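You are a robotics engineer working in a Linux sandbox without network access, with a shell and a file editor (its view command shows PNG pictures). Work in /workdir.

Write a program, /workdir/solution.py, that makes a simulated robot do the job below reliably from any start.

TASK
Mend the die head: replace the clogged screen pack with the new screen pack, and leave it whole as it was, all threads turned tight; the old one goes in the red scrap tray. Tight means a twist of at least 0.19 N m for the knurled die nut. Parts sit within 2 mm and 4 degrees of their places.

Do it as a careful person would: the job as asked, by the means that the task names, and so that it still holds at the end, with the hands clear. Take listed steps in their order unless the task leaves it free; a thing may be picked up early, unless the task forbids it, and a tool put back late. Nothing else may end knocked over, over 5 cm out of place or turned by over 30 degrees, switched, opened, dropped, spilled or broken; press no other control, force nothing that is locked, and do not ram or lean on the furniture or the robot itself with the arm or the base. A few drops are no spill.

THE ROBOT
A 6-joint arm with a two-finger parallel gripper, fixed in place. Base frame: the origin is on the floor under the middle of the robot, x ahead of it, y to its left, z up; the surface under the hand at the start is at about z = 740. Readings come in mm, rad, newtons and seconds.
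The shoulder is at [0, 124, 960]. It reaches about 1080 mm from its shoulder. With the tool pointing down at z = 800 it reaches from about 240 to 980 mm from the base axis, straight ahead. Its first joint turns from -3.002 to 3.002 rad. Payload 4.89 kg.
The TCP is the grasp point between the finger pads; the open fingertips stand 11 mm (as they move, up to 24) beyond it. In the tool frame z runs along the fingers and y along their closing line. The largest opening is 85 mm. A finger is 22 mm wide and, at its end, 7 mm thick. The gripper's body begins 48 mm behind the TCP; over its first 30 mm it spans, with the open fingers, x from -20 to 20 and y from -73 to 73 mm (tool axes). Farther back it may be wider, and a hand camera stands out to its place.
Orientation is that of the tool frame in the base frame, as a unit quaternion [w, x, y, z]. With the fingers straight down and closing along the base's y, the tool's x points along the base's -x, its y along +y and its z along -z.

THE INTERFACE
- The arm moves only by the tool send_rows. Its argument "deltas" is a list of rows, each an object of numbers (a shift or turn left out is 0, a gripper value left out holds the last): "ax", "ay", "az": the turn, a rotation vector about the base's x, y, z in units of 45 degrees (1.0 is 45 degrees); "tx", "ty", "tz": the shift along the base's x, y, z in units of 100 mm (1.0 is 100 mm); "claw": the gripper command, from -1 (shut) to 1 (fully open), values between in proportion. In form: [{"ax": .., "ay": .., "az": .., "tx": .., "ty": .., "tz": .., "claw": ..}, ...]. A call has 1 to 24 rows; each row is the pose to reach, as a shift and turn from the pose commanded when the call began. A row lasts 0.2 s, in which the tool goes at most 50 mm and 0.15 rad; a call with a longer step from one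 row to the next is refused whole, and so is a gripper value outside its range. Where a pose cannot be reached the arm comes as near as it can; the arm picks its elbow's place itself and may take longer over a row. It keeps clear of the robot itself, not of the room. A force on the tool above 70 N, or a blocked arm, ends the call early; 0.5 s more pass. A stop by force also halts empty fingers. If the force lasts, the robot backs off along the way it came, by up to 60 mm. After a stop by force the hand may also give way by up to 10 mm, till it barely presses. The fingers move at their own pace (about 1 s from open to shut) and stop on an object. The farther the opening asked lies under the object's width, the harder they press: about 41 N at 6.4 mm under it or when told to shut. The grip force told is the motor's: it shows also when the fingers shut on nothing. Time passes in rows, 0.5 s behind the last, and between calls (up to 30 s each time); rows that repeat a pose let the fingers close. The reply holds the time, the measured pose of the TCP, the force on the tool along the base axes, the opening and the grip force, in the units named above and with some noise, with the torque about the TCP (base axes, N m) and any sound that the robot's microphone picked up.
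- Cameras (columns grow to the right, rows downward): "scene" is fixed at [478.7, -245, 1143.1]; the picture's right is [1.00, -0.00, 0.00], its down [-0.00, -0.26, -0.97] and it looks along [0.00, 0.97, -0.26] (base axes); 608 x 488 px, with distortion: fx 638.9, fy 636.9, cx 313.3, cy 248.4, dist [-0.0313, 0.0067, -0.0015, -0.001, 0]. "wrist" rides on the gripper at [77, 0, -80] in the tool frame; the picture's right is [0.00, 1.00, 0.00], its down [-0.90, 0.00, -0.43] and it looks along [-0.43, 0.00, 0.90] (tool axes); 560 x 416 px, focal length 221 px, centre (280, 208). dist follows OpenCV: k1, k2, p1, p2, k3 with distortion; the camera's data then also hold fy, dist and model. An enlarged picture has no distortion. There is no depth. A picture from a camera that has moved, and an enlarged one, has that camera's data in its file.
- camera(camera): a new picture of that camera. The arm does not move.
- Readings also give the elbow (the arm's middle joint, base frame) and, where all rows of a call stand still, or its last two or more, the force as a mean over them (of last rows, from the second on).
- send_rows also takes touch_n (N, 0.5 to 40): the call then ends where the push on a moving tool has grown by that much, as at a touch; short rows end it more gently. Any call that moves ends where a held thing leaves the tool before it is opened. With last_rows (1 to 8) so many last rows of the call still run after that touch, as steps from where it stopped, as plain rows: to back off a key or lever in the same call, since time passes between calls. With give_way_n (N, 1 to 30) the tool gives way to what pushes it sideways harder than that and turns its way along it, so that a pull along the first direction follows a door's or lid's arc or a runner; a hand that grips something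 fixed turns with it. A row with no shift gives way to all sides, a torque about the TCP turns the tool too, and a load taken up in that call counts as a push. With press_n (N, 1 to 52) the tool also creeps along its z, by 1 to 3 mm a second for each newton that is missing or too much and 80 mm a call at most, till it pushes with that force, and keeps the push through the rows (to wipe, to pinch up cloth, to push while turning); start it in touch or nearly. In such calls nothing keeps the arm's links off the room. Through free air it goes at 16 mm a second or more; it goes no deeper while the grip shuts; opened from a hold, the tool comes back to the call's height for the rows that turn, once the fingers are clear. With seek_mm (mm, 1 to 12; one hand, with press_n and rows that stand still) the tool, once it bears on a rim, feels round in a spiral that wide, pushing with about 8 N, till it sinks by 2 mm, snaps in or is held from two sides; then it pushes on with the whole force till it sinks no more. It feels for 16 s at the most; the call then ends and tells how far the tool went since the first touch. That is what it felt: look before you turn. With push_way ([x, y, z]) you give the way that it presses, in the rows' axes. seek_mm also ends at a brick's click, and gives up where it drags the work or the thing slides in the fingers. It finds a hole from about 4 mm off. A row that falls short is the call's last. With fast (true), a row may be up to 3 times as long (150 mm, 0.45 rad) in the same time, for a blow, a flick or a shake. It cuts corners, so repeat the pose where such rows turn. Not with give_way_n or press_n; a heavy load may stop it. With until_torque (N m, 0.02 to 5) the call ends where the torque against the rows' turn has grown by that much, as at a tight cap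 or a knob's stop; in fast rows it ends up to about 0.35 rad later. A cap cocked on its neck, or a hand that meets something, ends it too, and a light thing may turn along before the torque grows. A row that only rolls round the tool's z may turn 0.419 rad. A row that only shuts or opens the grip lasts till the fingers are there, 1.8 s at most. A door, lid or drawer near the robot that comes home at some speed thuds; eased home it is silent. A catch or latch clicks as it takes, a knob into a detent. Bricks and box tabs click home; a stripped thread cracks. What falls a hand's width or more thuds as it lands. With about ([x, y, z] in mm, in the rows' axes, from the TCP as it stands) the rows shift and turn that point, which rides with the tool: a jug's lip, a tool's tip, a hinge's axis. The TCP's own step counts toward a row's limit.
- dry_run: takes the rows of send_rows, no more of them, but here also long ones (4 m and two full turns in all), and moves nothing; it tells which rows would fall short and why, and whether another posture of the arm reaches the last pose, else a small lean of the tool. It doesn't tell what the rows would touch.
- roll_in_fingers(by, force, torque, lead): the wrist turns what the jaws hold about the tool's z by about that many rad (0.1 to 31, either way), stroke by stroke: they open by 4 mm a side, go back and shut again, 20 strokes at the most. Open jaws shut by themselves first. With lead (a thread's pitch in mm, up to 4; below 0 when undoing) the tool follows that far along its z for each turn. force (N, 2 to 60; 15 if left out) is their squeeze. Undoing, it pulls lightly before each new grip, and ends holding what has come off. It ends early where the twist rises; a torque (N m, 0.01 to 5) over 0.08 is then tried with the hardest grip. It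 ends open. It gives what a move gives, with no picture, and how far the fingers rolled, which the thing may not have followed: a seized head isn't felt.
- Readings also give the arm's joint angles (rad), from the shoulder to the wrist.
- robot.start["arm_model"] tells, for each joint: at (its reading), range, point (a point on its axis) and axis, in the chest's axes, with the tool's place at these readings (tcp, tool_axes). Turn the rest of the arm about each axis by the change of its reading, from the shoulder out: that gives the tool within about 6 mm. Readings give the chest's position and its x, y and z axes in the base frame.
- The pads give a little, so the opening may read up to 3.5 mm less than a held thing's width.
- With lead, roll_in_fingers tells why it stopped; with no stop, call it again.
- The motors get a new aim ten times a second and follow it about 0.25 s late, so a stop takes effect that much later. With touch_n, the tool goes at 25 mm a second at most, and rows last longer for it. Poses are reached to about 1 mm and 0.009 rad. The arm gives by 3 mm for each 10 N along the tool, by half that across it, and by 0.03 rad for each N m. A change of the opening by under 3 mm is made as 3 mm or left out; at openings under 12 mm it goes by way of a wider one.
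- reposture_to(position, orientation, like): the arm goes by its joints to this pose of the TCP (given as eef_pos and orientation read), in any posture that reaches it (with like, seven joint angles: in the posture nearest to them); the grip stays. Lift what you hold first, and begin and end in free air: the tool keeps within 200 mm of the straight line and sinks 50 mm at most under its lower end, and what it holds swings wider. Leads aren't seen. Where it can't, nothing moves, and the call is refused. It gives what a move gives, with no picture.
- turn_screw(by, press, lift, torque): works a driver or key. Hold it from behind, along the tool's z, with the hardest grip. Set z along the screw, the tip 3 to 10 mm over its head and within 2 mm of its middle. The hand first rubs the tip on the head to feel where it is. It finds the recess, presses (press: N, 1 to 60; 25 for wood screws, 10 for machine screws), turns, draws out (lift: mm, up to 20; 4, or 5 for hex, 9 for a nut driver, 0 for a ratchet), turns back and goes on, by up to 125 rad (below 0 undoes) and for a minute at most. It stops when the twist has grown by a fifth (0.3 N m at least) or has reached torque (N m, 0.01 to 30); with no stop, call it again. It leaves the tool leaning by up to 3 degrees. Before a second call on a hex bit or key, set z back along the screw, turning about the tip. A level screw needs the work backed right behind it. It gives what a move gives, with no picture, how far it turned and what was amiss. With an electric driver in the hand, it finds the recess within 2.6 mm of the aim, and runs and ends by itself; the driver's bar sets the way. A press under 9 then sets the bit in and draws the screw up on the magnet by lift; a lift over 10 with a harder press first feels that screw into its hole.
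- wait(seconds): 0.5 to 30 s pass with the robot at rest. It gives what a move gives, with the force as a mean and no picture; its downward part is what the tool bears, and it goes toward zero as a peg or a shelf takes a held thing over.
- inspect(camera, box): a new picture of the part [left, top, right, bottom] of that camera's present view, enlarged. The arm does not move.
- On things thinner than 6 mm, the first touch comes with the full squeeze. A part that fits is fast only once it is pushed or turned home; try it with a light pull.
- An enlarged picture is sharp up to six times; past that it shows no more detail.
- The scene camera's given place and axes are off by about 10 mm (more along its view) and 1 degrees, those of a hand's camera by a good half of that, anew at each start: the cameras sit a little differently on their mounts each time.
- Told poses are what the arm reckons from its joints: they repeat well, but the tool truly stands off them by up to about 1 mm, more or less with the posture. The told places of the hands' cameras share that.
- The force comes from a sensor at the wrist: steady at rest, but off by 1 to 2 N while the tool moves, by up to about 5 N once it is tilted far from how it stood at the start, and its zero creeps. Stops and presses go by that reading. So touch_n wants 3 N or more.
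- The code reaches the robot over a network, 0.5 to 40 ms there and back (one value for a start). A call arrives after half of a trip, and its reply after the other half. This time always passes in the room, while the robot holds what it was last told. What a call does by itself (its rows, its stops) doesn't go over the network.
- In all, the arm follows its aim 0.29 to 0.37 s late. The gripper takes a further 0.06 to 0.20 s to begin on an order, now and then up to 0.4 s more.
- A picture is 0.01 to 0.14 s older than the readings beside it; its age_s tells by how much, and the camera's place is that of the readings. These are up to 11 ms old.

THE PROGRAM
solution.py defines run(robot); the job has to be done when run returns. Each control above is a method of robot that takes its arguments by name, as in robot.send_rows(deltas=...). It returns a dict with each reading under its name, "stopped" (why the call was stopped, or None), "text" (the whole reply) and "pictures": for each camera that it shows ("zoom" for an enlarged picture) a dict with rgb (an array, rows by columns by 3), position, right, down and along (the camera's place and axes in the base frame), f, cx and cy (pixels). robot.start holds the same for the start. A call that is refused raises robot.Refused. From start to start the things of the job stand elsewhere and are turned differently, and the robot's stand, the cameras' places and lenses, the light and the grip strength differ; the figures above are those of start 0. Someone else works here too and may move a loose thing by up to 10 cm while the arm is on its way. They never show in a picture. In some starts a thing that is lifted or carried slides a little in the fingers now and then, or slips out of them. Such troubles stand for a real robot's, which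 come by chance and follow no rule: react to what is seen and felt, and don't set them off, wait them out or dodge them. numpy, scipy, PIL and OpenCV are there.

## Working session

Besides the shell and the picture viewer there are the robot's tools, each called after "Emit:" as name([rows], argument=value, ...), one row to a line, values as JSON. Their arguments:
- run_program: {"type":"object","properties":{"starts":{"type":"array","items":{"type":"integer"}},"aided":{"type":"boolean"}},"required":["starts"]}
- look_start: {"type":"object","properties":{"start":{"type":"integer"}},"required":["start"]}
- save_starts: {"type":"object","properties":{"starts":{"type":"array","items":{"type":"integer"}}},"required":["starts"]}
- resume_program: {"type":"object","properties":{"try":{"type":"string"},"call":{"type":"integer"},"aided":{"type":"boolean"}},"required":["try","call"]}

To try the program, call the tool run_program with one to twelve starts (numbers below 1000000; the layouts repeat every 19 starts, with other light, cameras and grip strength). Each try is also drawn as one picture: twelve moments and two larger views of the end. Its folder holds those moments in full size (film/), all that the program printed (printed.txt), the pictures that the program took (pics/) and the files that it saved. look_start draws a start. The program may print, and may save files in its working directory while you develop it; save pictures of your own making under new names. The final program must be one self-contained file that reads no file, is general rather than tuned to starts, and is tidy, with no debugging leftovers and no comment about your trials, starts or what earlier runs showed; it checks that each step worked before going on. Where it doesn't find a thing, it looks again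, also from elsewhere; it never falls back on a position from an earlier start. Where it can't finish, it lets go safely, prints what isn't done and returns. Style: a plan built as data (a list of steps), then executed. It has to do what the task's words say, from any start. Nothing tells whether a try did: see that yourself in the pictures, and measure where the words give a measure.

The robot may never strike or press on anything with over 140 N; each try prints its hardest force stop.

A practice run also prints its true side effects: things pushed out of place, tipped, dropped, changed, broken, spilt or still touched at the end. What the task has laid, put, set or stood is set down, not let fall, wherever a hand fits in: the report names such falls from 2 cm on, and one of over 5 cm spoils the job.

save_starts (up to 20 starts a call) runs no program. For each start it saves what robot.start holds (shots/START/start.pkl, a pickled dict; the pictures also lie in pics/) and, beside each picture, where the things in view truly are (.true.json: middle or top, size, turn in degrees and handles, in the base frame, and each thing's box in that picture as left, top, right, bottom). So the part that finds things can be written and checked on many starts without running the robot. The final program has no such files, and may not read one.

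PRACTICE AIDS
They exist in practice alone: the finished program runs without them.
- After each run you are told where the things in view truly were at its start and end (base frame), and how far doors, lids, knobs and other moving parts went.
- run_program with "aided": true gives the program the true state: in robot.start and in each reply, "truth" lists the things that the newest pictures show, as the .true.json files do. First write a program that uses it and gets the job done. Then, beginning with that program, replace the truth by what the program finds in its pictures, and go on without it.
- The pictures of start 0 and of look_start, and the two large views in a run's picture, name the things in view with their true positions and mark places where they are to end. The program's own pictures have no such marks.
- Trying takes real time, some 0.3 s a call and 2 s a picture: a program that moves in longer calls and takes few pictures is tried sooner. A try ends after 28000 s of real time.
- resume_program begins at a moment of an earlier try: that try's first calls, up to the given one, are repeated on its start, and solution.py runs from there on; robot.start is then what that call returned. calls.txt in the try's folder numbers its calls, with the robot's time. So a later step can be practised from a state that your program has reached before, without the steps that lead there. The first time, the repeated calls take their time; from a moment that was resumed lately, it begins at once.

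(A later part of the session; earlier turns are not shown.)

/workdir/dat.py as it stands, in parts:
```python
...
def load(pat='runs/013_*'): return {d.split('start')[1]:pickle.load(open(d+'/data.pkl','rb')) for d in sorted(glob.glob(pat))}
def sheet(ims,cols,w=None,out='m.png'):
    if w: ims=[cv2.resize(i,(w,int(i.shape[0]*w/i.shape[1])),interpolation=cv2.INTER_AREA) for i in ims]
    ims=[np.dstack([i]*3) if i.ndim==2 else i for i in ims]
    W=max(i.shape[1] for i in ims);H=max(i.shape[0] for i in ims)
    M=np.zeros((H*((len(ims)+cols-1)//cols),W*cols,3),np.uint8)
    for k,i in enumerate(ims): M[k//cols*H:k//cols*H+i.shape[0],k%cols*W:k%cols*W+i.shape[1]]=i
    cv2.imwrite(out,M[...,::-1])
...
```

View /workdir/m.png

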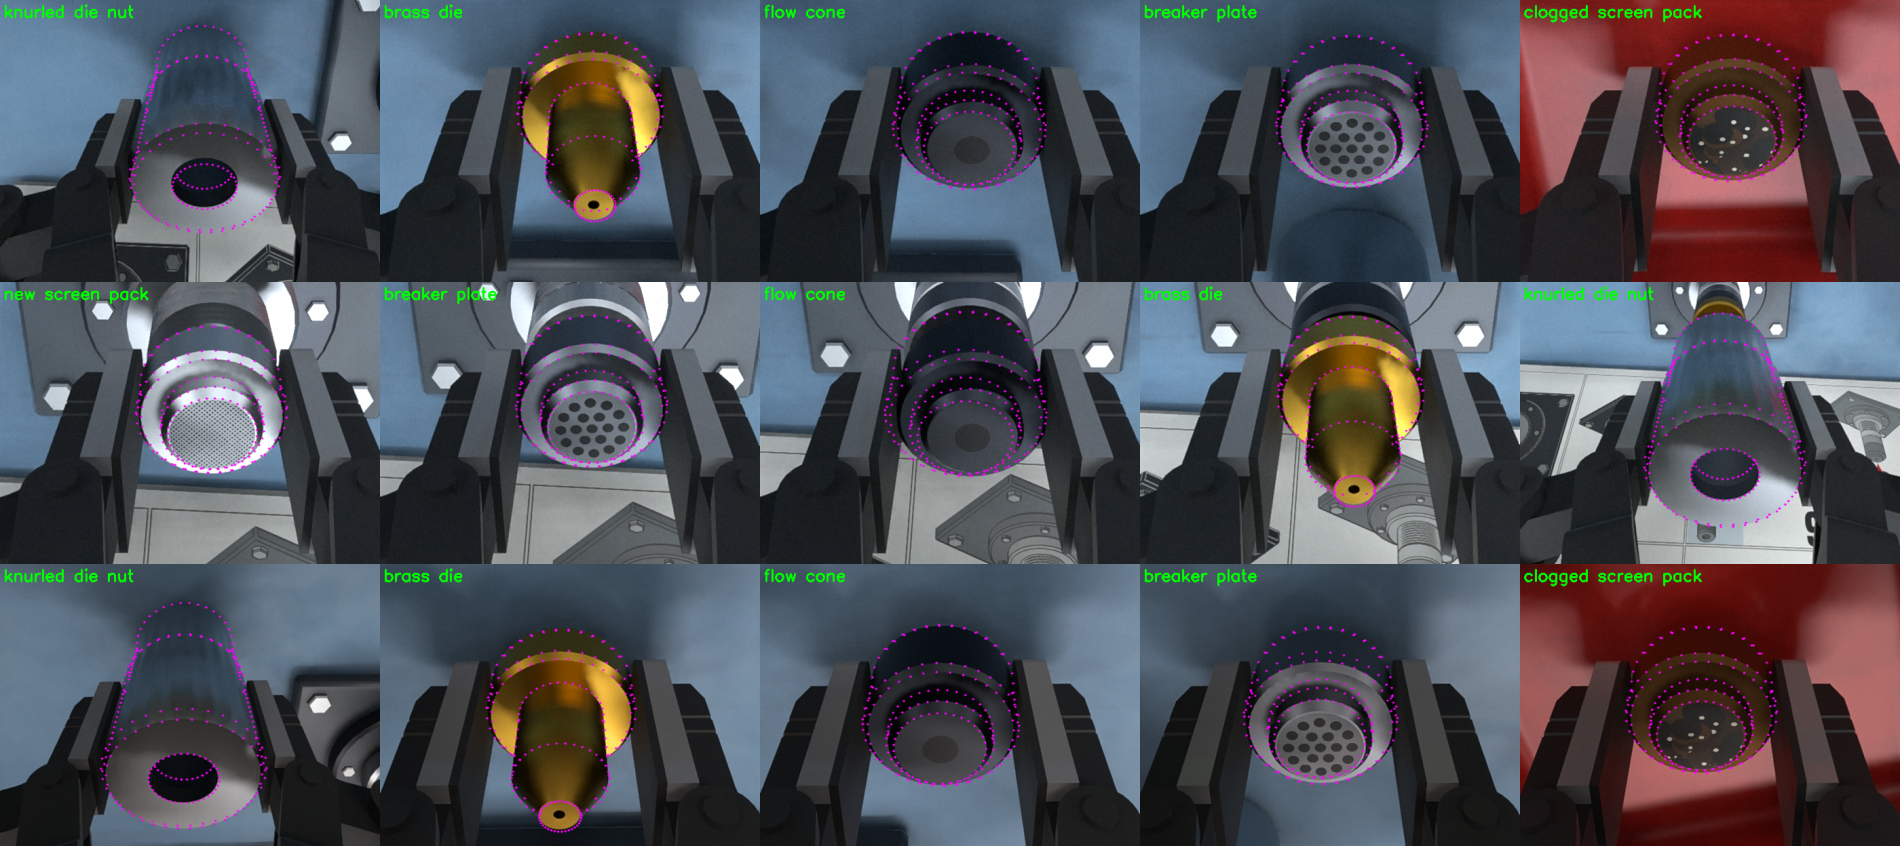

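```bash
cd /workdir && ls && wc -l src/* && cat src/a_camera.py src/b_head.py
```

```text
cal.pkl
dat.py
exp.py
geo.py
lib0.py
lp.py
m.png
m2.png
m3.png
mont.py
pics
runs
shots
solution.py
src
start0
t1.py
t2.py
   99 src/a_camera.py
   84 src/b_head.py
  142 src/c_parts.py
  325 total
"""Replace the screen pack of the die head. Lengths in mm, forces in N, base frame."""
from dataclasses import dataclass

import cv2
import numpy as np
from scipy import ndimage
from scipy.optimize import least_squares
from scipy.spatial.transform import Rotation

TABLE_Z = 740.0
UP = np.array([0.0, 0.0, 1.0])


def unit(v):
    return v / np.linalg.norm(v, axis=-1, keepdims=True)


def heading(angle):
    return np.array([np.cos(angle), np.sin(angle), 0.0])


def at_height(point, z):
    return np.array([point[0], point[1], z], float)


def gap(a, b):
    """Horizontal distance between two points."""
    return float(np.hypot(a[0] - b[0], a[1] - b[1]))


# ------------------------------------------------------------------- pictures

class View:
    """A picture with its camera; `mount` corrects the told place (shift, turn)."""

    def __init__(self, picture, mount=np.zeros(6)):
        axes = np.array([picture["right"], picture["down"], picture["along"]]).T
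        self.picture = picture
        self.rgb = picture.get("rgb")
        self.axes = (Rotation.from_matrix(axes) * Rotation.from_rotvec(mount[3:])).as_matrix()
        self.origin = picture["position"] + axes @ mount[:3]
        self.f = picture["f"]
        self.centre = np.array([picture["cx"], picture["cy"]])

    def project(self, points):
        local = (points - self.origin) @ self.axes
        return self.centre + self.f * local[..., :2] / np.maximum(local[..., 2:], 1.0)

    def on_plane(self, pixel, z):
        ray = self.axes @ np.append((pixel - self.centre) / self.f, 1.0)
        return self.origin + ray * (z - self.origin[2]) / ray[2]

    def sample(self, points, image=None):
        """Values of the picture at a 2-D array of world points; 0 outside it."""
        pixels = self.project(points).astype(np.float32)
        image = self.rgb if image is None else image
        return cv2.remap(image.astype(np.float32), pixels, None, cv2.INTER_LINEAR)


class Grid:
    """A level square raster round a point."""

    def __init__(self, centre, half, cell):
        self.cell = cell
        ticks = np.arange(-half, half + cell / 2, cell)
        x, y = np.meshgrid(centre[0] + ticks, centre[1] + ticks, indexing="ij")
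        self.points = np.dstack([x, y, np.full_like(x, centre[2])])

    def index(self, points):
        steps = (points[..., :2] - self.points[0, 0, :2]) / self.cell
        steps = np.clip(np.rint(steps).astype(int), 0, len(self.points) - 1)
        return steps[..., 0], steps[..., 1]

    def ring_mean(self, image, inner, outer):
        n = int(np.ceil(outer / self.cell))
        radius = np.hypot(*np.mgrid[-n:n + 1, -n:n + 1]) * self.cell
        ring = ((radius >= inner) & (radius <= outer)).astype(np.float32)
        return cv2.filter2D(image.astype(np.float32), -1, ring / ring.sum())

    def blob_centre(self, image, seed, level):
        """Middle and area of the patch above `level` that holds the seed cell."""
        labels, _ = ndimage.label(image > level)
        patch = labels == labels[seed]
        return self.points[patch].mean(0), patch.sum() * self.cell ** 2


def peak(image):
    return np.unravel_index(np.argmax(image), image.shape)


def is_red(rgb):
    r, g, b = np.moveaxis(rgb.astype(np.float32), -1, 0)
    return (r > 50) & (r > 1.45 * g) & (r > 1.4 * b) & (g < b + 0.17 * r)


def is_brass(rgb):
    r, g, b = np.moveaxis(rgb.astype(np.float32), -1, 0)
    return (r > 35) & (b < 0.62 * r) & (g > 0.6 * r) & (g > b + 0.2 * r) & (g < 1.15 * r)


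# --------------------------------------------------------------- the die head

BOLTS = np.array([[37, 49], [37, -49], [-37, -49], [-37, 49]], float)
BOLT_Z = TABLE_Z + 12.5
DIE_TIP_Z = TABLE_Z + 126.0


def bolt_places(centre, angle):
    depth, side = heading(angle), heading(angle + np.pi / 2)
    return at_height(centre, BOLT_Z) + BOLTS[:, :1] * depth + BOLTS[:, 1:] * side


def bolt_contrast(view, grid):
    """How much each cell looks like a bright bolt head on a dark plate."""
    grey = view.sample(grid.points).min(-1)
    spot, ring = grid.ring_mean(grey, 0, 3.5), grid.ring_mean(grey, 6, 8.5)
    seen = grid.ring_mean(grey > 0, 0, 7) > 0.98
    return grey, (spot - ring) / (spot + ring + 20) * seen


def match_bolts(contrast, grid, angles):
    """Score and angle of the best bolt pattern centred on every cell."""
    contrast = np.clip(contrast, 0, 0.3)
    scores = []
    for angle in angles:
        shifts = bolt_places(np.zeros(3), angle)[:, :2] / grid.cell
        scores.append(sum(ndimage.shift(contrast, -np.rint(s), order=0) for s in shifts))
    return np.max(scores, 0), np.asarray(angles)[np.argmax(scores, 0)]


def head_marks(view, centre, angle, slack):
    """Pixels of the plate's bolts (keys 0 to 3) and of the die's bore (key 4)."""
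    grid = Grid(at_height(centre, BOLT_Z), 90, 0.5)
    _, contrast = bolt_contrast(view, grid)
    score, angles = match_bolts(contrast, grid, angle + np.radians(np.arange(-6, 7, 1.5)))
    near = np.linalg.norm(grid.points[..., :2] - centre[:2], axis=-1) < 25
    best = peak(score * near)
    marks = {}
    for key, place in enumerate(bolt_places(grid.points[best], angles[best])):
        patch = Grid(place, 16, 0.2)
        grey, contrast = bolt_contrast(view, patch)
        seed = peak(contrast * (np.linalg.norm(patch.points - place, axis=-1) < slack))
        if contrast[seed] > 0.08:
            level = (grey[seed] + np.percentile(grey[grey > 0], 35)) / 2
            middle, area = patch.blob_centre(grey, seed, level)
            if 35 < area < 80:
                marks[key] = view.project(middle)
    patch = Grid(at_height(grid.points[best], DIE_TIP_Z), 14, 0.1)
    rgb = view.sample(patch.points)
    red = ndimage.gaussian_filter(rgb[..., 0], 2)
    ring = patch.ring_mean(red, 1.9, 2.9)
    depth = (1 - patch.ring_mean(red, 0, 0.8) / (ring + 5)) * (patch.ring_mean(is_brass(rgb), 1.9, 6) > 0.5)
    seed = peak(depth)
    if depth[seed] > 0.3:
        middle, area = patch.blob_centre(-red, seed, -(red[seed] + ring[seed]) / 2)
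        if area < 9:
            marks[4] = view.project(middle)
    return marks


def calibrate(pictures, centre, angle):
    """Fit the hand camera's mount and the head's place to several pictures.

    Returns the mount, the head's axis, its angle and whether the fit is sound.
    """
    def misfit(x, marks):
        places = np.vstack([bolt_places(x[6:8], x[8]), at_height(x[6:8], DIE_TIP_Z)])
        errors = [x[:3] / 20, x[3:6] / 0.03]
        for picture, found in zip(pictures, marks):
            pixels = View(picture, x[:6]).project(places)
            errors += [pixels[key] - pixel for key, pixel in found.items()]
        return np.concatenate(errors)

    x = np.r_[np.zeros(6), centre[:2], angle]
    for slack, loss in ((7.0, "soft_l1"), (4.0, "soft_l1"), (2.5, "cauchy")):
        marks = [head_marks(View(p, x[:6]), x[6:8], x[8], slack) for p in pictures]
        fit = least_squares(misfit, x, loss=loss, args=(marks,),
                            x_scale=[1, 1, 1, 0.01, 0.01, 0.01, 1, 1, 0.01])
        x = fit.x
    agreeing = np.sum(np.hypot(*fit.fun[6:].reshape(-1, 2).T) < 1.5)
    sound = agreeing >= 14 and sum(4 in found for found in marks) >= 2
    return x[:6], at_height(x[6:8], TABLE_Z), x[8], sound
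```

```bash
cd /workdir && cat src/c_parts.py lib0.py exp.py dat.py lp.py t2.py
```

```text
# ------------------------------------------------------------------ the parts

class Part:
    """A turned part, given by the (radius, height) corners of its half section."""

    BEARINGS = np.linspace(0, 2 * np.pi, 36, endpoint=False) + np.pi / 36
    SLANTS = np.radians(np.arange(0, 181, 3))

    def __init__(self, name, section, body, seat_z, centre_z):
        self.name = name
        self.section = np.array(section, float)
        self.body = body            # height of the cylinder that the fingers take
        self.seat_z = seat_z        # height of its foot when it sits on the head
        self.centre_z = centre_z    # poses give this point of its axis
        self.radius, self.height = self.section.max(0)
        rims = self.section[self.section[:, 0] > 0]
        flanks = [(a + (b - a) * t, b - a) for a, b in zip(self.section, self.section[1:])
                  if b[1] - a[1] > 3 and a[0] > 0 for t in np.arange(1.5, b[1] - a[1], 2.5) / (b[1] - a[1])]
        points, tangents = [], []
        for r, z in rims:
            for phi in self.BEARINGS:
                points.append([r * np.cos(phi), r * np.sin(phi), z])
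                tangents.append(np.array([-np.sin(phi), np.cos(phi), 0]) * r * 2 * np.pi / len(self.BEARINGS))
        for (r, z), (dr, dz) in flanks:
            for side in (-1, 1):
                points.append([0, side * r, z])
                tangents.append(2.5 * np.array([0, side * dr / dz, 1]))
        self.points, self.tangents = np.array(points), np.array(tangents)
        self.visible = self._visibility()
        self.points[:, 2] -= centre_z

    def _visibility(self):
        """Which edge points show, for each angle between axis and line of sight."""
        solid = np.zeros((int(self.height * 10) + 20, int(self.radius * 20) + 40), np.uint8)
        middle = solid.shape[1] // 2
        for side in (-1, 1):
            cv2.fillPoly(solid, [np.rint(self.section * [10 * side, 10] + [middle, 10]).astype(np.int32)], 1)
        solid = cv2.erode(solid, np.ones((5, 5), np.uint8))[:, middle:]
        sight = np.c_[np.sin(self.SLANTS), 0 * self.SLANTS, np.cos(self.SLANTS)]
        steps = np.r_[0.7, np.arange(1.5, self.height + self.radius, 1.5)]
        rays = self.points[None, :, None] + sight[:, None, None] * steps[:, None]
        row = np.clip(rays[..., 2] * 10 + 10, 0, solid.shape[0] - 1).astype(int)
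        column = np.clip(np.hypot(rays[..., 0], rays[..., 1]) * 10, 0, solid.shape[1] - 1).astype(int)
        return ~solid[row, column].any(-1)

    def edges(self, centres, axes, eye):
        """Edge points, their tangents and visibility for many poses at once."""
        sight = unit(eye - centres)
        cosine = np.sum(sight * axes, -1, keepdims=True)
        front = unit(sight - cosine * axes + 1e-9)
        frames = np.stack([front, np.cross(axes, front), axes], 1)
        slant = np.rint(np.arccos(np.clip(cosine[:, 0], -1, 1)) / self.SLANTS[1]).astype(int)
        return centres[:, None] + self.points @ frames, self.tangents @ frames, self.visible[slant]

    def depth(self, tilt):
        """How far its lowest point lies under its centre, tilted by this angle."""
        r, z = self.section.T
        return np.max(np.multiply.outer(np.sin(tilt), r) - np.multiply.outer(np.cos(tilt), z - self.centre_z), -1)


def disc(name, body, seat):
    """A 32 mm disc with a socket underneath and a spigot on top."""
    section = [(0, 5.5), (11.5, 5.5), (11.5, 1), (12.5, 0), (15.5, 0), (16, 0.5), (16, body - 1.3), (14.8, body),
               (10.6, body), (10.6, body + 3.4), (9, body + 5), (0, body + 5)]
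    return Part(name, section, body, TABLE_Z + seat, body / 2)


OLD_PACK = disc("clogged screen pack", 12, 48)
NEW_PACK = disc("new screen pack", 12, 48)
BREAKER = disc("breaker plate", 14, 60)
CONE = disc("flow cone", 16, 74)
DIE = Part("brass die", [(0, 5.5), (11.5, 5.5), (11.5, 1), (12.5, 0), (15.5, 0), (16, 0.5), (16, 8.8), (14.8, 10),
                         (9, 10), (9, 28), (3.6, 36), (0, 36)], 10, TABLE_Z + 90, 5)
NUT = Part("die nut", [(9.8, 66), (17, 66), (17, 1.5), (18.5, 0), (22.5, 0), (22.5, 30), (23.2, 32), (23.2, 72),
                       (21.5, 74), (9.8, 74)], 74, TABLE_Z + 42, 54)


@dataclass
class Pose:
    centre: np.ndarray
    axis: np.ndarray
    score: float = 0.0

    @property
    def tilt(self):
        return float(np.arccos(np.clip(self.axis[2], -1, 1)))


class Edges:
    """Colour edges of a view at one blur, to score poses against."""

    def __init__(self, view, near, blur):
        self.view = view
        self.scale = view.f / ((near - view.origin) @ view.axes[:, 2])
        sigma = max(0.7, blur * self.scale)
        image = cv2.GaussianBlur(np.log(view.rgb.astype(np.float32) + 25), (0, 0), sigma)
        gx, gy = (cv2.Sobel(image, -1, *order) * sigma / 8 for order in ((1, 0), (0, 1)))
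        self.tensor = np.dstack([(gx * gx).sum(-1), (gx * gy).sum(-1), (gy * gy).sum(-1)])

    def score(self, part, centres, axes):
        """Length of outline that the picture bears out, in girths of the part."""
        points, tangents, visible = part.edges(centres, axes, self.view.origin)
        pixels = self.view.project(points)
        du, dv = np.moveaxis(self.view.project(points + 0.01 * tangents) - pixels, -1, 0) * 100
        xx, xy, yy = np.moveaxis(cv2.remap(self.tensor, pixels.astype(np.float32), None, cv2.INTER_LINEAR), -1, 0)
        square = du * du + dv * dv + 1e-9
        along = np.sqrt(np.maximum(xx * du * du + 2 * xy * du * dv + yy * dv * dv, 0) / square)
        across = np.sqrt(np.maximum(xx + yy - along ** 2, 0))
        response = (across - along) / (np.maximum(across, along) + 0.04)
        return np.sum(response * np.sqrt(square) * visible, -1) / (self.scale * 2 * np.pi * part.radius)


def fit_pose(part, views, poses_of, spread, blurs=(1.2, 0.7, 0.4, 0.25), count=250):
    """Best pose of a family. `poses_of` maps rows of parameters to centres and axes."""
    random = np.random.default_rng(0)
    spread = np.array(spread, float)
    trials = np.vstack([0 * spread, random.uniform(-1, 1, (4 * count, len(spread))) * spread])
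    near = poses_of(trials[:1])[0][0]
    width = np.minimum(spread, 6 * spread / spread[0]) / 3
    for blur in blurs:
        edges = [Edges(view, near, blur) for view in views]
        for _ in range(3):
            centres, axes = poses_of(trials)
            scores = np.mean([e.score(part, centres, axes) for e in edges], 0)
            order = np.argsort(-scores)[:count // 20]
            best = Pose(centres[order[0]], axes[order[0]], scores[order[0]])
            children = np.repeat(trials[order], 20, 0)
            trials = np.vstack([trials[order], children + random.normal(size=children.shape) * width])
            width *= 0.72
    return best


def standing_near(centre):
    """Family of upright poses at the height of `centre`: shifts in x and y."""
    return lambda p: (centre + np.c_[p, np.zeros(len(p))], np.tile(UP, (len(p), 1)))


def loose_near(centre, axis, frame=np.eye(3)):
    """Family of free poses: three shifts and three turns, in the axes of `frame`."""
    return lambda p: (centre + p[:, :3] @ frame.T, Rotation.from_rotvec(p[:, 3:] @ frame.T).apply(axis))

import numpy as np, time, pickle
from scipy.spatial.transform import Rotation as Rot
np.set_printoptions(precision=2,suppress=True,linewidth=200)
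def down(yaw):
    return Rot.from_euler('z',yaw,degrees=True)*Rot.from_matrix(np.diag([-1.,1,-1]))
KNOWN=['stopped', 'text', 't', 'eef_pos', 'orientation', 'contact_force', 'moment', 'width', 'gripper_force', 'joint angles', 'elbow', "joints allow a turn about the tool's z of", 'chest position', 'chest axes', 'truth', 'pictures','mean force']
class Arm:
    def __init__(s,robot):
        s.r=robot; s.last=robot.start; s.log=[]
    def take(s,r,tag=''):
        if 'eef_pos' in r: s.last=r
        if tag: print(tag,r['t'],r['eef_pos'],'F',r.get('mean force',r['contact_force']),'M',r['moment'],'w',r['width'],r['gripper_force'],(r['stopped'] or '')[:45],{k:v for k,v in r.items() if k not in KNOWN and not k.startswith("stopped")} or '')
        return r
    @property
    def p(s): return np.array(s.last['eef_pos'],float)
    @property
    def R(s):
        q=s.last['orientation']; return Rot.from_quat([*q[1:],q[0]])
    def rows(s,d,rv,step=35.,hold=0,claw=None,rstep=0.13):
        n=int(max(1,np.ceil(np.linalg.norm(d)/step),np.ceil(np.linalg.norm(rv)/rstep)))
        out=[]
        for k in list(range(1,n+1))+[n]*hold:
            t=d*k/n/100;a=rv*k/n/(np.pi/4)
            row=dict(tx=t[0],ty=t[1],tz=t[2],ax=a[0],ay=a[1],az=a[2])
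            if claw is not None: row['claw']=claw
            out.append({k:float(v) for k,v in row.items()})
        return out
    def go(s,p,R=None,step=35.,hold=1,claw=None,tag='',**kw):
        d=np.array(p,float)-s.p
        rv=np.zeros(3) if R is None else (R*s.R.inv()).as_rotvec()
        return s.take(s.r.send_rows(deltas=s.rows(d,rv,step,hold,claw),**kw),tag)
    def by(s,d,rv=(0,0,0),step=35.,hold=1,claw=None,tag='',**kw):
        return s.take(s.r.send_rows(deltas=s.rows(np.array(d,float),np.array(rv,float),step,hold,claw),**kw),tag)
    def grip(s,w,tag='',**kw):
        return s.take(s.r.send_rows(deltas=[dict(claw=float(np.clip(w/42.5-1,-1,1)))]*2,**kw),tag)
def truth(r,name):
    for t in r.get('truth',[]):
        if t['name']==name: return t
def project(pic,P):
    d=np.array(P,float)-pic['position']
    z=d@pic['along']
    return np.array([pic['cx']+pic['f']*(d@pic['right'])/z,pic['cy']+pic['f']*(d@pic['down'])/z])
def zoom(robot,cam,pic,P,half):
    u,v=project(pic,P)
    return robot.inspect(camera=cam,box=[int(u-half*1.25),int(v-half),int(u+half*1.25),int(v+half)])
def tr(r,only=''):
    print('   truth:',[(t['name'],t.get('centre'),t.get('yaw'),t.get('tilt'),t.get('foot_top_z')) for t in r.get('truth',[]) if only in t['name'] and not any(w in t['name'] for w in('scrap','leaflet','lead'))])
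U=np.array([1,1])/2**.5; V=np.array([-1,1])/2**.5
D=down(45)
def at(a,xy,z,tag='',R=D):
    a.go([*xy,z],R)
    for i in range(3):
        if np.linalg.norm(a.p-[*xy,z])>0.35: a.go([*xy,z],R)
    if tag: a.take(a.last,tag)
def run(robot):
    import sys; sys.stdout=open('log.txt','w',buffering=1)
    a=Arm(robot)
    known={}
    held=[None]
    orig=a.take
    def take(r,tag=''):
        orig(r,tag)
        for t in r.get('truth',[]):
            c=np.array(t.get('centre',t.get('top')))
            if t['name']!=held[0] and t['name'] in known and 'lea' not in t['name'] and 'sensor' not in t['name'] and np.linalg.norm(c-known[t['name']][0])>3: print('MOVED',r.get('t'),t['name'],known[t['name']][0],c,t.get('tilt'))
            known[t['name']]=(c,t)
        ex={k:v for k,v in r.items() if k not in KNOWN and 'force on the tool changed' not in str(v)}
        if ex and not tag and 'arm_model' not in ex and 'eef_pos' in r: print('EXTRA',r.get('t'),ex)
        if held[0] and held[0] in known and 'eef_pos' in r:
            d=a.R.inv().apply(known[held[0]][0]-a.p)
            if len(held)==1: held.append(d)
            if np.linalg.norm(d-held[1])>1.8 or known[held[0]][1]['tilt']>1:
                print('INHAND',r['t'],held[0],a.p,d,'was',held[1],'tilt',known[held[0]][1]['tilt'],'w',r['width'],r['gripper_force']); held[1]=d
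        return r
    a.take=take
    take(robot.start)
    h=known['brass die'][0][:2].copy()
    def roll(ang,dz=0,step=0.41,tag='',**kw):
        n=int(np.ceil(abs(ang)/step))
        rows=[dict(az=ang*k/n/(np.pi/4),tz=dz*k/n/100) for k in range(1,n+1)]
        return a.take(robot.send_rows(deltas=rows,**kw),tag)
    data=[]
    w0=robot.start['pictures']['wrist']; R0=a.R; p0=a.p
    def snap(tag,P=None,half=0):
        if P is None: r=robot.camera(camera='wrist'); pic=r['pictures']['wrist']
        else:
            Q=a.R*R0.inv()
            c=dict(w0,position=a.p+Q.apply(w0['position']-p0),**{k:Q.apply(w0[k]) for k in('right','down','along')})
            u,v=project(c,P); s=half*221/((np.array(P)-c['position'])@c['along'])
            r=robot.inspect(camera='wrist',box=[int(max(0,u-s*1.346)),int(max(0,v-s)),int(min(560,u+s*1.346)),int(min(416,v+s))]); pic=r['pictures']['zoom']
        take(r)
        data.append(dict(tag=tag,pic=pic,p=a.p,q=a.last['orientation'],truth={k:v[1] for k,v in known.items()},P=P))
        pickle.dump(data,open('data.pkl','wb'))
    a.go([*a.p[:2],1080]);a.go([*(h-60*U+100*V),1060],D,hold=3);snap('over1')
    for yaw,z,fw in ((0,970,25),(75,960,25),(-75,960,25),(0,905,0)):
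        R=down(45+yaw)
        a.go(np.array([*h,z])-R.apply([fw,0,0]),R,hold=3); snap('cal',[*h,790],62)
    a.go([*(h-65*U),950],D,hold=3);snap('over2')
    a.go([*h,920],D)
    at(a,h,835); snap('nutin',[*h,825],45)
    at(a,h,835)
    a.grip(58);roll(-np.pi/2)
    for i in range(9):
        a.grip(38)
        roll(np.pi,tag='')
        a.grip(56);roll(-np.pi)
    roll(np.pi/2); at(a,h,843)
    spots=[]
    def spot():
        first=not spots
        obs=[(known['new screen pack'][0][:2],60 if first else 50,105 if first else 72),(known['die scrap'][0][:2],100,130),(h,100,115)]+[(s,60 if k==0 else 50,105 if k==0 else 72) for k,s in enumerate(spots)]
        c=[h+u*U+v*V for u in range(-165,10,5) for v in range(-200,200,5)]
        c=[p for p in c if all(abs((p-o)@U)>ru or abs((p-o)@V)>rv for o,ru,rv in obs) and not(first and abs((p-h)@V)<110)]
        p=min(c,key=lambda p:np.linalg.norm(p-h)); spots.append(p); return p
    def carry(name,dst,z1,zc=880,w=32,off=26.3):
      for k in range(2):
        a.grip(w+14)
        if name not in known: take(robot.camera(camera='scene'))
        src=known[name][0][:2]
        a.go([*src,zc],D,hold=3);snap('pre '+name,known[name][0],50)
        src=known[name][0][:2]; z0=known[name][1]['foot_top_z'][0]
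        if np.linalg.norm(src-h)<3: src=h
        if known[name][1]['tilt']>10 or z0<700: raise SystemExit
        at(a,src,z0+off)
        a.grip(w-8)
        held[:]=[name]
        a.by([0,0,8],step=2,hold=0)
        a.go([*src,zc],D,step=20)
        if a.last['width']>w-3: a.go([*dst,zc],D)
        if a.last['width']>w-3: at(a,dst,z1+off+(7 if w==32 or z1<760 else 92))
        if a.last['width']>w-3:
          snap('held '+name,a.p-[0,0,16],30 if w==32 else 50)
          for j in range(5):
            r=a.by([0,0,-22],step=1 if w==32 else 2,hold=0,touch_n=5 if w==32 else 8)
            if r['stopped']:break
        held[:]=[None]
        if a.last['width']<w-3:
            print('LOST',name,known[name]); a.take(robot.wait(seconds=2)); print('LOST',name,known[name]);take(robot.camera(camera='wrist'));take(robot.camera(camera='scene'))
            a.go([*a.p[:2],zc],D)
            continue
        a.grip(w+12)
        if not (w>40 and z1>760): a.go([*dst,zc],D)
        return
    try:
        carry('knurled die nut',spot(),740,940,46,61)
        for n in ('brass die','flow cone','breaker plate'): carry(n,spot(),740,900)
        carry('clogged screen pack',known['die scrap'][0][:2],744)
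        a.go([*(h-65*U),950],D,hold=3);snap('over3')
        for n,z in (('new screen pack',788),('breaker plate',800),('flow cone',814),('brass die',830)): carry(n,h,z,900)
        carry('knurled die nut',h,782,940,46,61)
    except SystemExit:
        print('GAVE UP')
import pickle,glob,numpy as np,cv2
from scipy.spatial.transform import Rotation as Rot
np.set_printoptions(precision=2,suppress=True,linewidth=200)
def load(pat='runs/013_*'): return {d.split('start')[1]:pickle.load(open(d+'/data.pkl','rb')) for d in sorted(glob.glob(pat))}
def sheet(ims,cols,w=None,out='m.png'):
    if w: ims=[cv2.resize(i,(w,int(i.shape[0]*w/i.shape[1])),interpolation=cv2.INTER_AREA) for i in ims]
    ims=[np.dstack([i]*3) if i.ndim==2 else i for i in ims]
    W=max(i.shape[1] for i in ims);H=max(i.shape[0] for i in ims)
    M=np.zeros((H*((len(ims)+cols-1)//cols),W*cols,3),np.uint8)
    for k,i in enumerate(ims): M[k//cols*H:k//cols*H+i.shape[0],k%cols*W:k%cols*W+i.shape[1]]=i
    cv2.imwrite(out,M[...,::-1])
def rot(q): return Rot.from_quat([*q[1:],q[0]])
from dat import *
import time,glob
for f in sorted(glob.glob('src/[a-d]_*.py')): exec(compile(open(f).read(),f,'exec'))
PARTS={'knurled die nut':NUT,**{p.name:p for p in(OLD_PACK,NEW_PACK,BREAKER,CONE,DIE)}}
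def draw(v,part,pose,txt='',im=None,col=(255,0,255)):
    im=v.rgb.copy() if im is None else im
    P,T,vis=part.edges(pose.centre[None],pose.axis[None],v.origin)
    for q in v.project(P[0][vis[0]]): cv2.circle(im,(int(q[0]*8),int(q[1]*8)),9,col,-1,cv2.LINE_AA,3)
    cv2.putText(im,txt,(5,25),0,.8,(0,255,0),2)
    return im
from lp import *
D=load();M=pickle.load(open('cal.pkl','rb'));ims=[]
for k,d in D.items():
    m,c,a=M[k];row=[]
    for e in d:
        if not e['tag'].startswith('held'):continue
        part=PARTS[e['tag'][5:]];v=View(e['pic'],m);R=rot(e['q']).as_matrix()
        off=61 if part is NUT else 26.3
        c0=e['p']+R@[0,0,off-part.centre_z]
        t=time.time();p=fit_pose(part,[v],loose_near(c0,-R[:,2],R),[4,1,4,.02,.15,0]);t=time.time()-t
        dl=R.T@(p.centre-c0);ax=R.T@p.axis
        row.append('%5.1f%5.1f%5.1f%3.0f%3.0f|%.1f'%(*dl,*np.degrees(ax[:2]),p.score))
        if k in('1012','1015'): ims.append(draw(v,part,p,e['tag'][5:]))
    print(k,' '.join(row[:5]));print('    ',' '.join(row[5:]))
print(t);sheet(ims[:15],5,380)
```

View /workdir/start0/pics/000_scene.png

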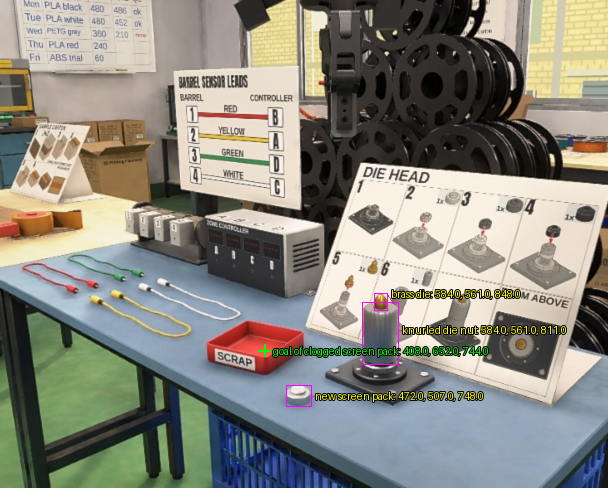

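```bash
cd /workdir && python3 -c "
from dat import *
D=load()
ims=[]
for k in list(D)[:6]:
    for e in D[k]:
        if e['tag'] in('over2','over3'): ims.append(e['pic']['rgb'])
sheet(ims,4,480)
print([ (e['tag']) for e in D['1012']])
" ; cat shots/0/pics/*scene*.true.json | head -c 3000
```

```text
['over1', 'cal', 'cal', 'cal', 'cal', 'over2', 'nutin', 'pre knurled die nut', 'held knurled die nut', 'pre brass die', 'held brass die', 'pre flow cone', 'held flow cone', 'pre breaker plate', 'held breaker plate', 'pre clogged screen pack', 'held clogged screen pack', 'over3', 'pre new screen pack', 'held new screen pack', 'pre breaker plate', 'pre breaker plate', 'held breaker plate', 'pre flow cone', 'held flow cone', 'pre brass die', 'held brass die', 'pre knurled die nut', 'held knurled die nut']
{"time_s": 0.0, "things": [{"name": "new screen pack", "centre": [472.0, 507.0, 748.0], "size": [32.0, 32.0, 17.0], "yaw": 119.0, "tilt": 0, "foot_top_z": [740.0, 757.0], "box": [286, 385, 311, 406]}, {"name": "brass die", "centre": [584.0, 561.0, 848.0], "size": [32.0, 32.0, 36.0], "yaw": -45.0, "tilt": 0, "foot_top_z": [830.0, 866.0], "box": [374, 293, 387, 310]}, {"name": "knurled die nut", "centre": [584.0, 561.0, 811.0], "size": [47.0, 47.0, 74.0], "yaw": -45.0, "tilt": 0, "foot_top_z": [774.0, 848.0], "box": [362, 302, 398, 364]}, {"name": "die scrap", "top": [408.0, 652.0, 744.0], "size": [104.0, 104.0], "yaw": -30.0}]}
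```

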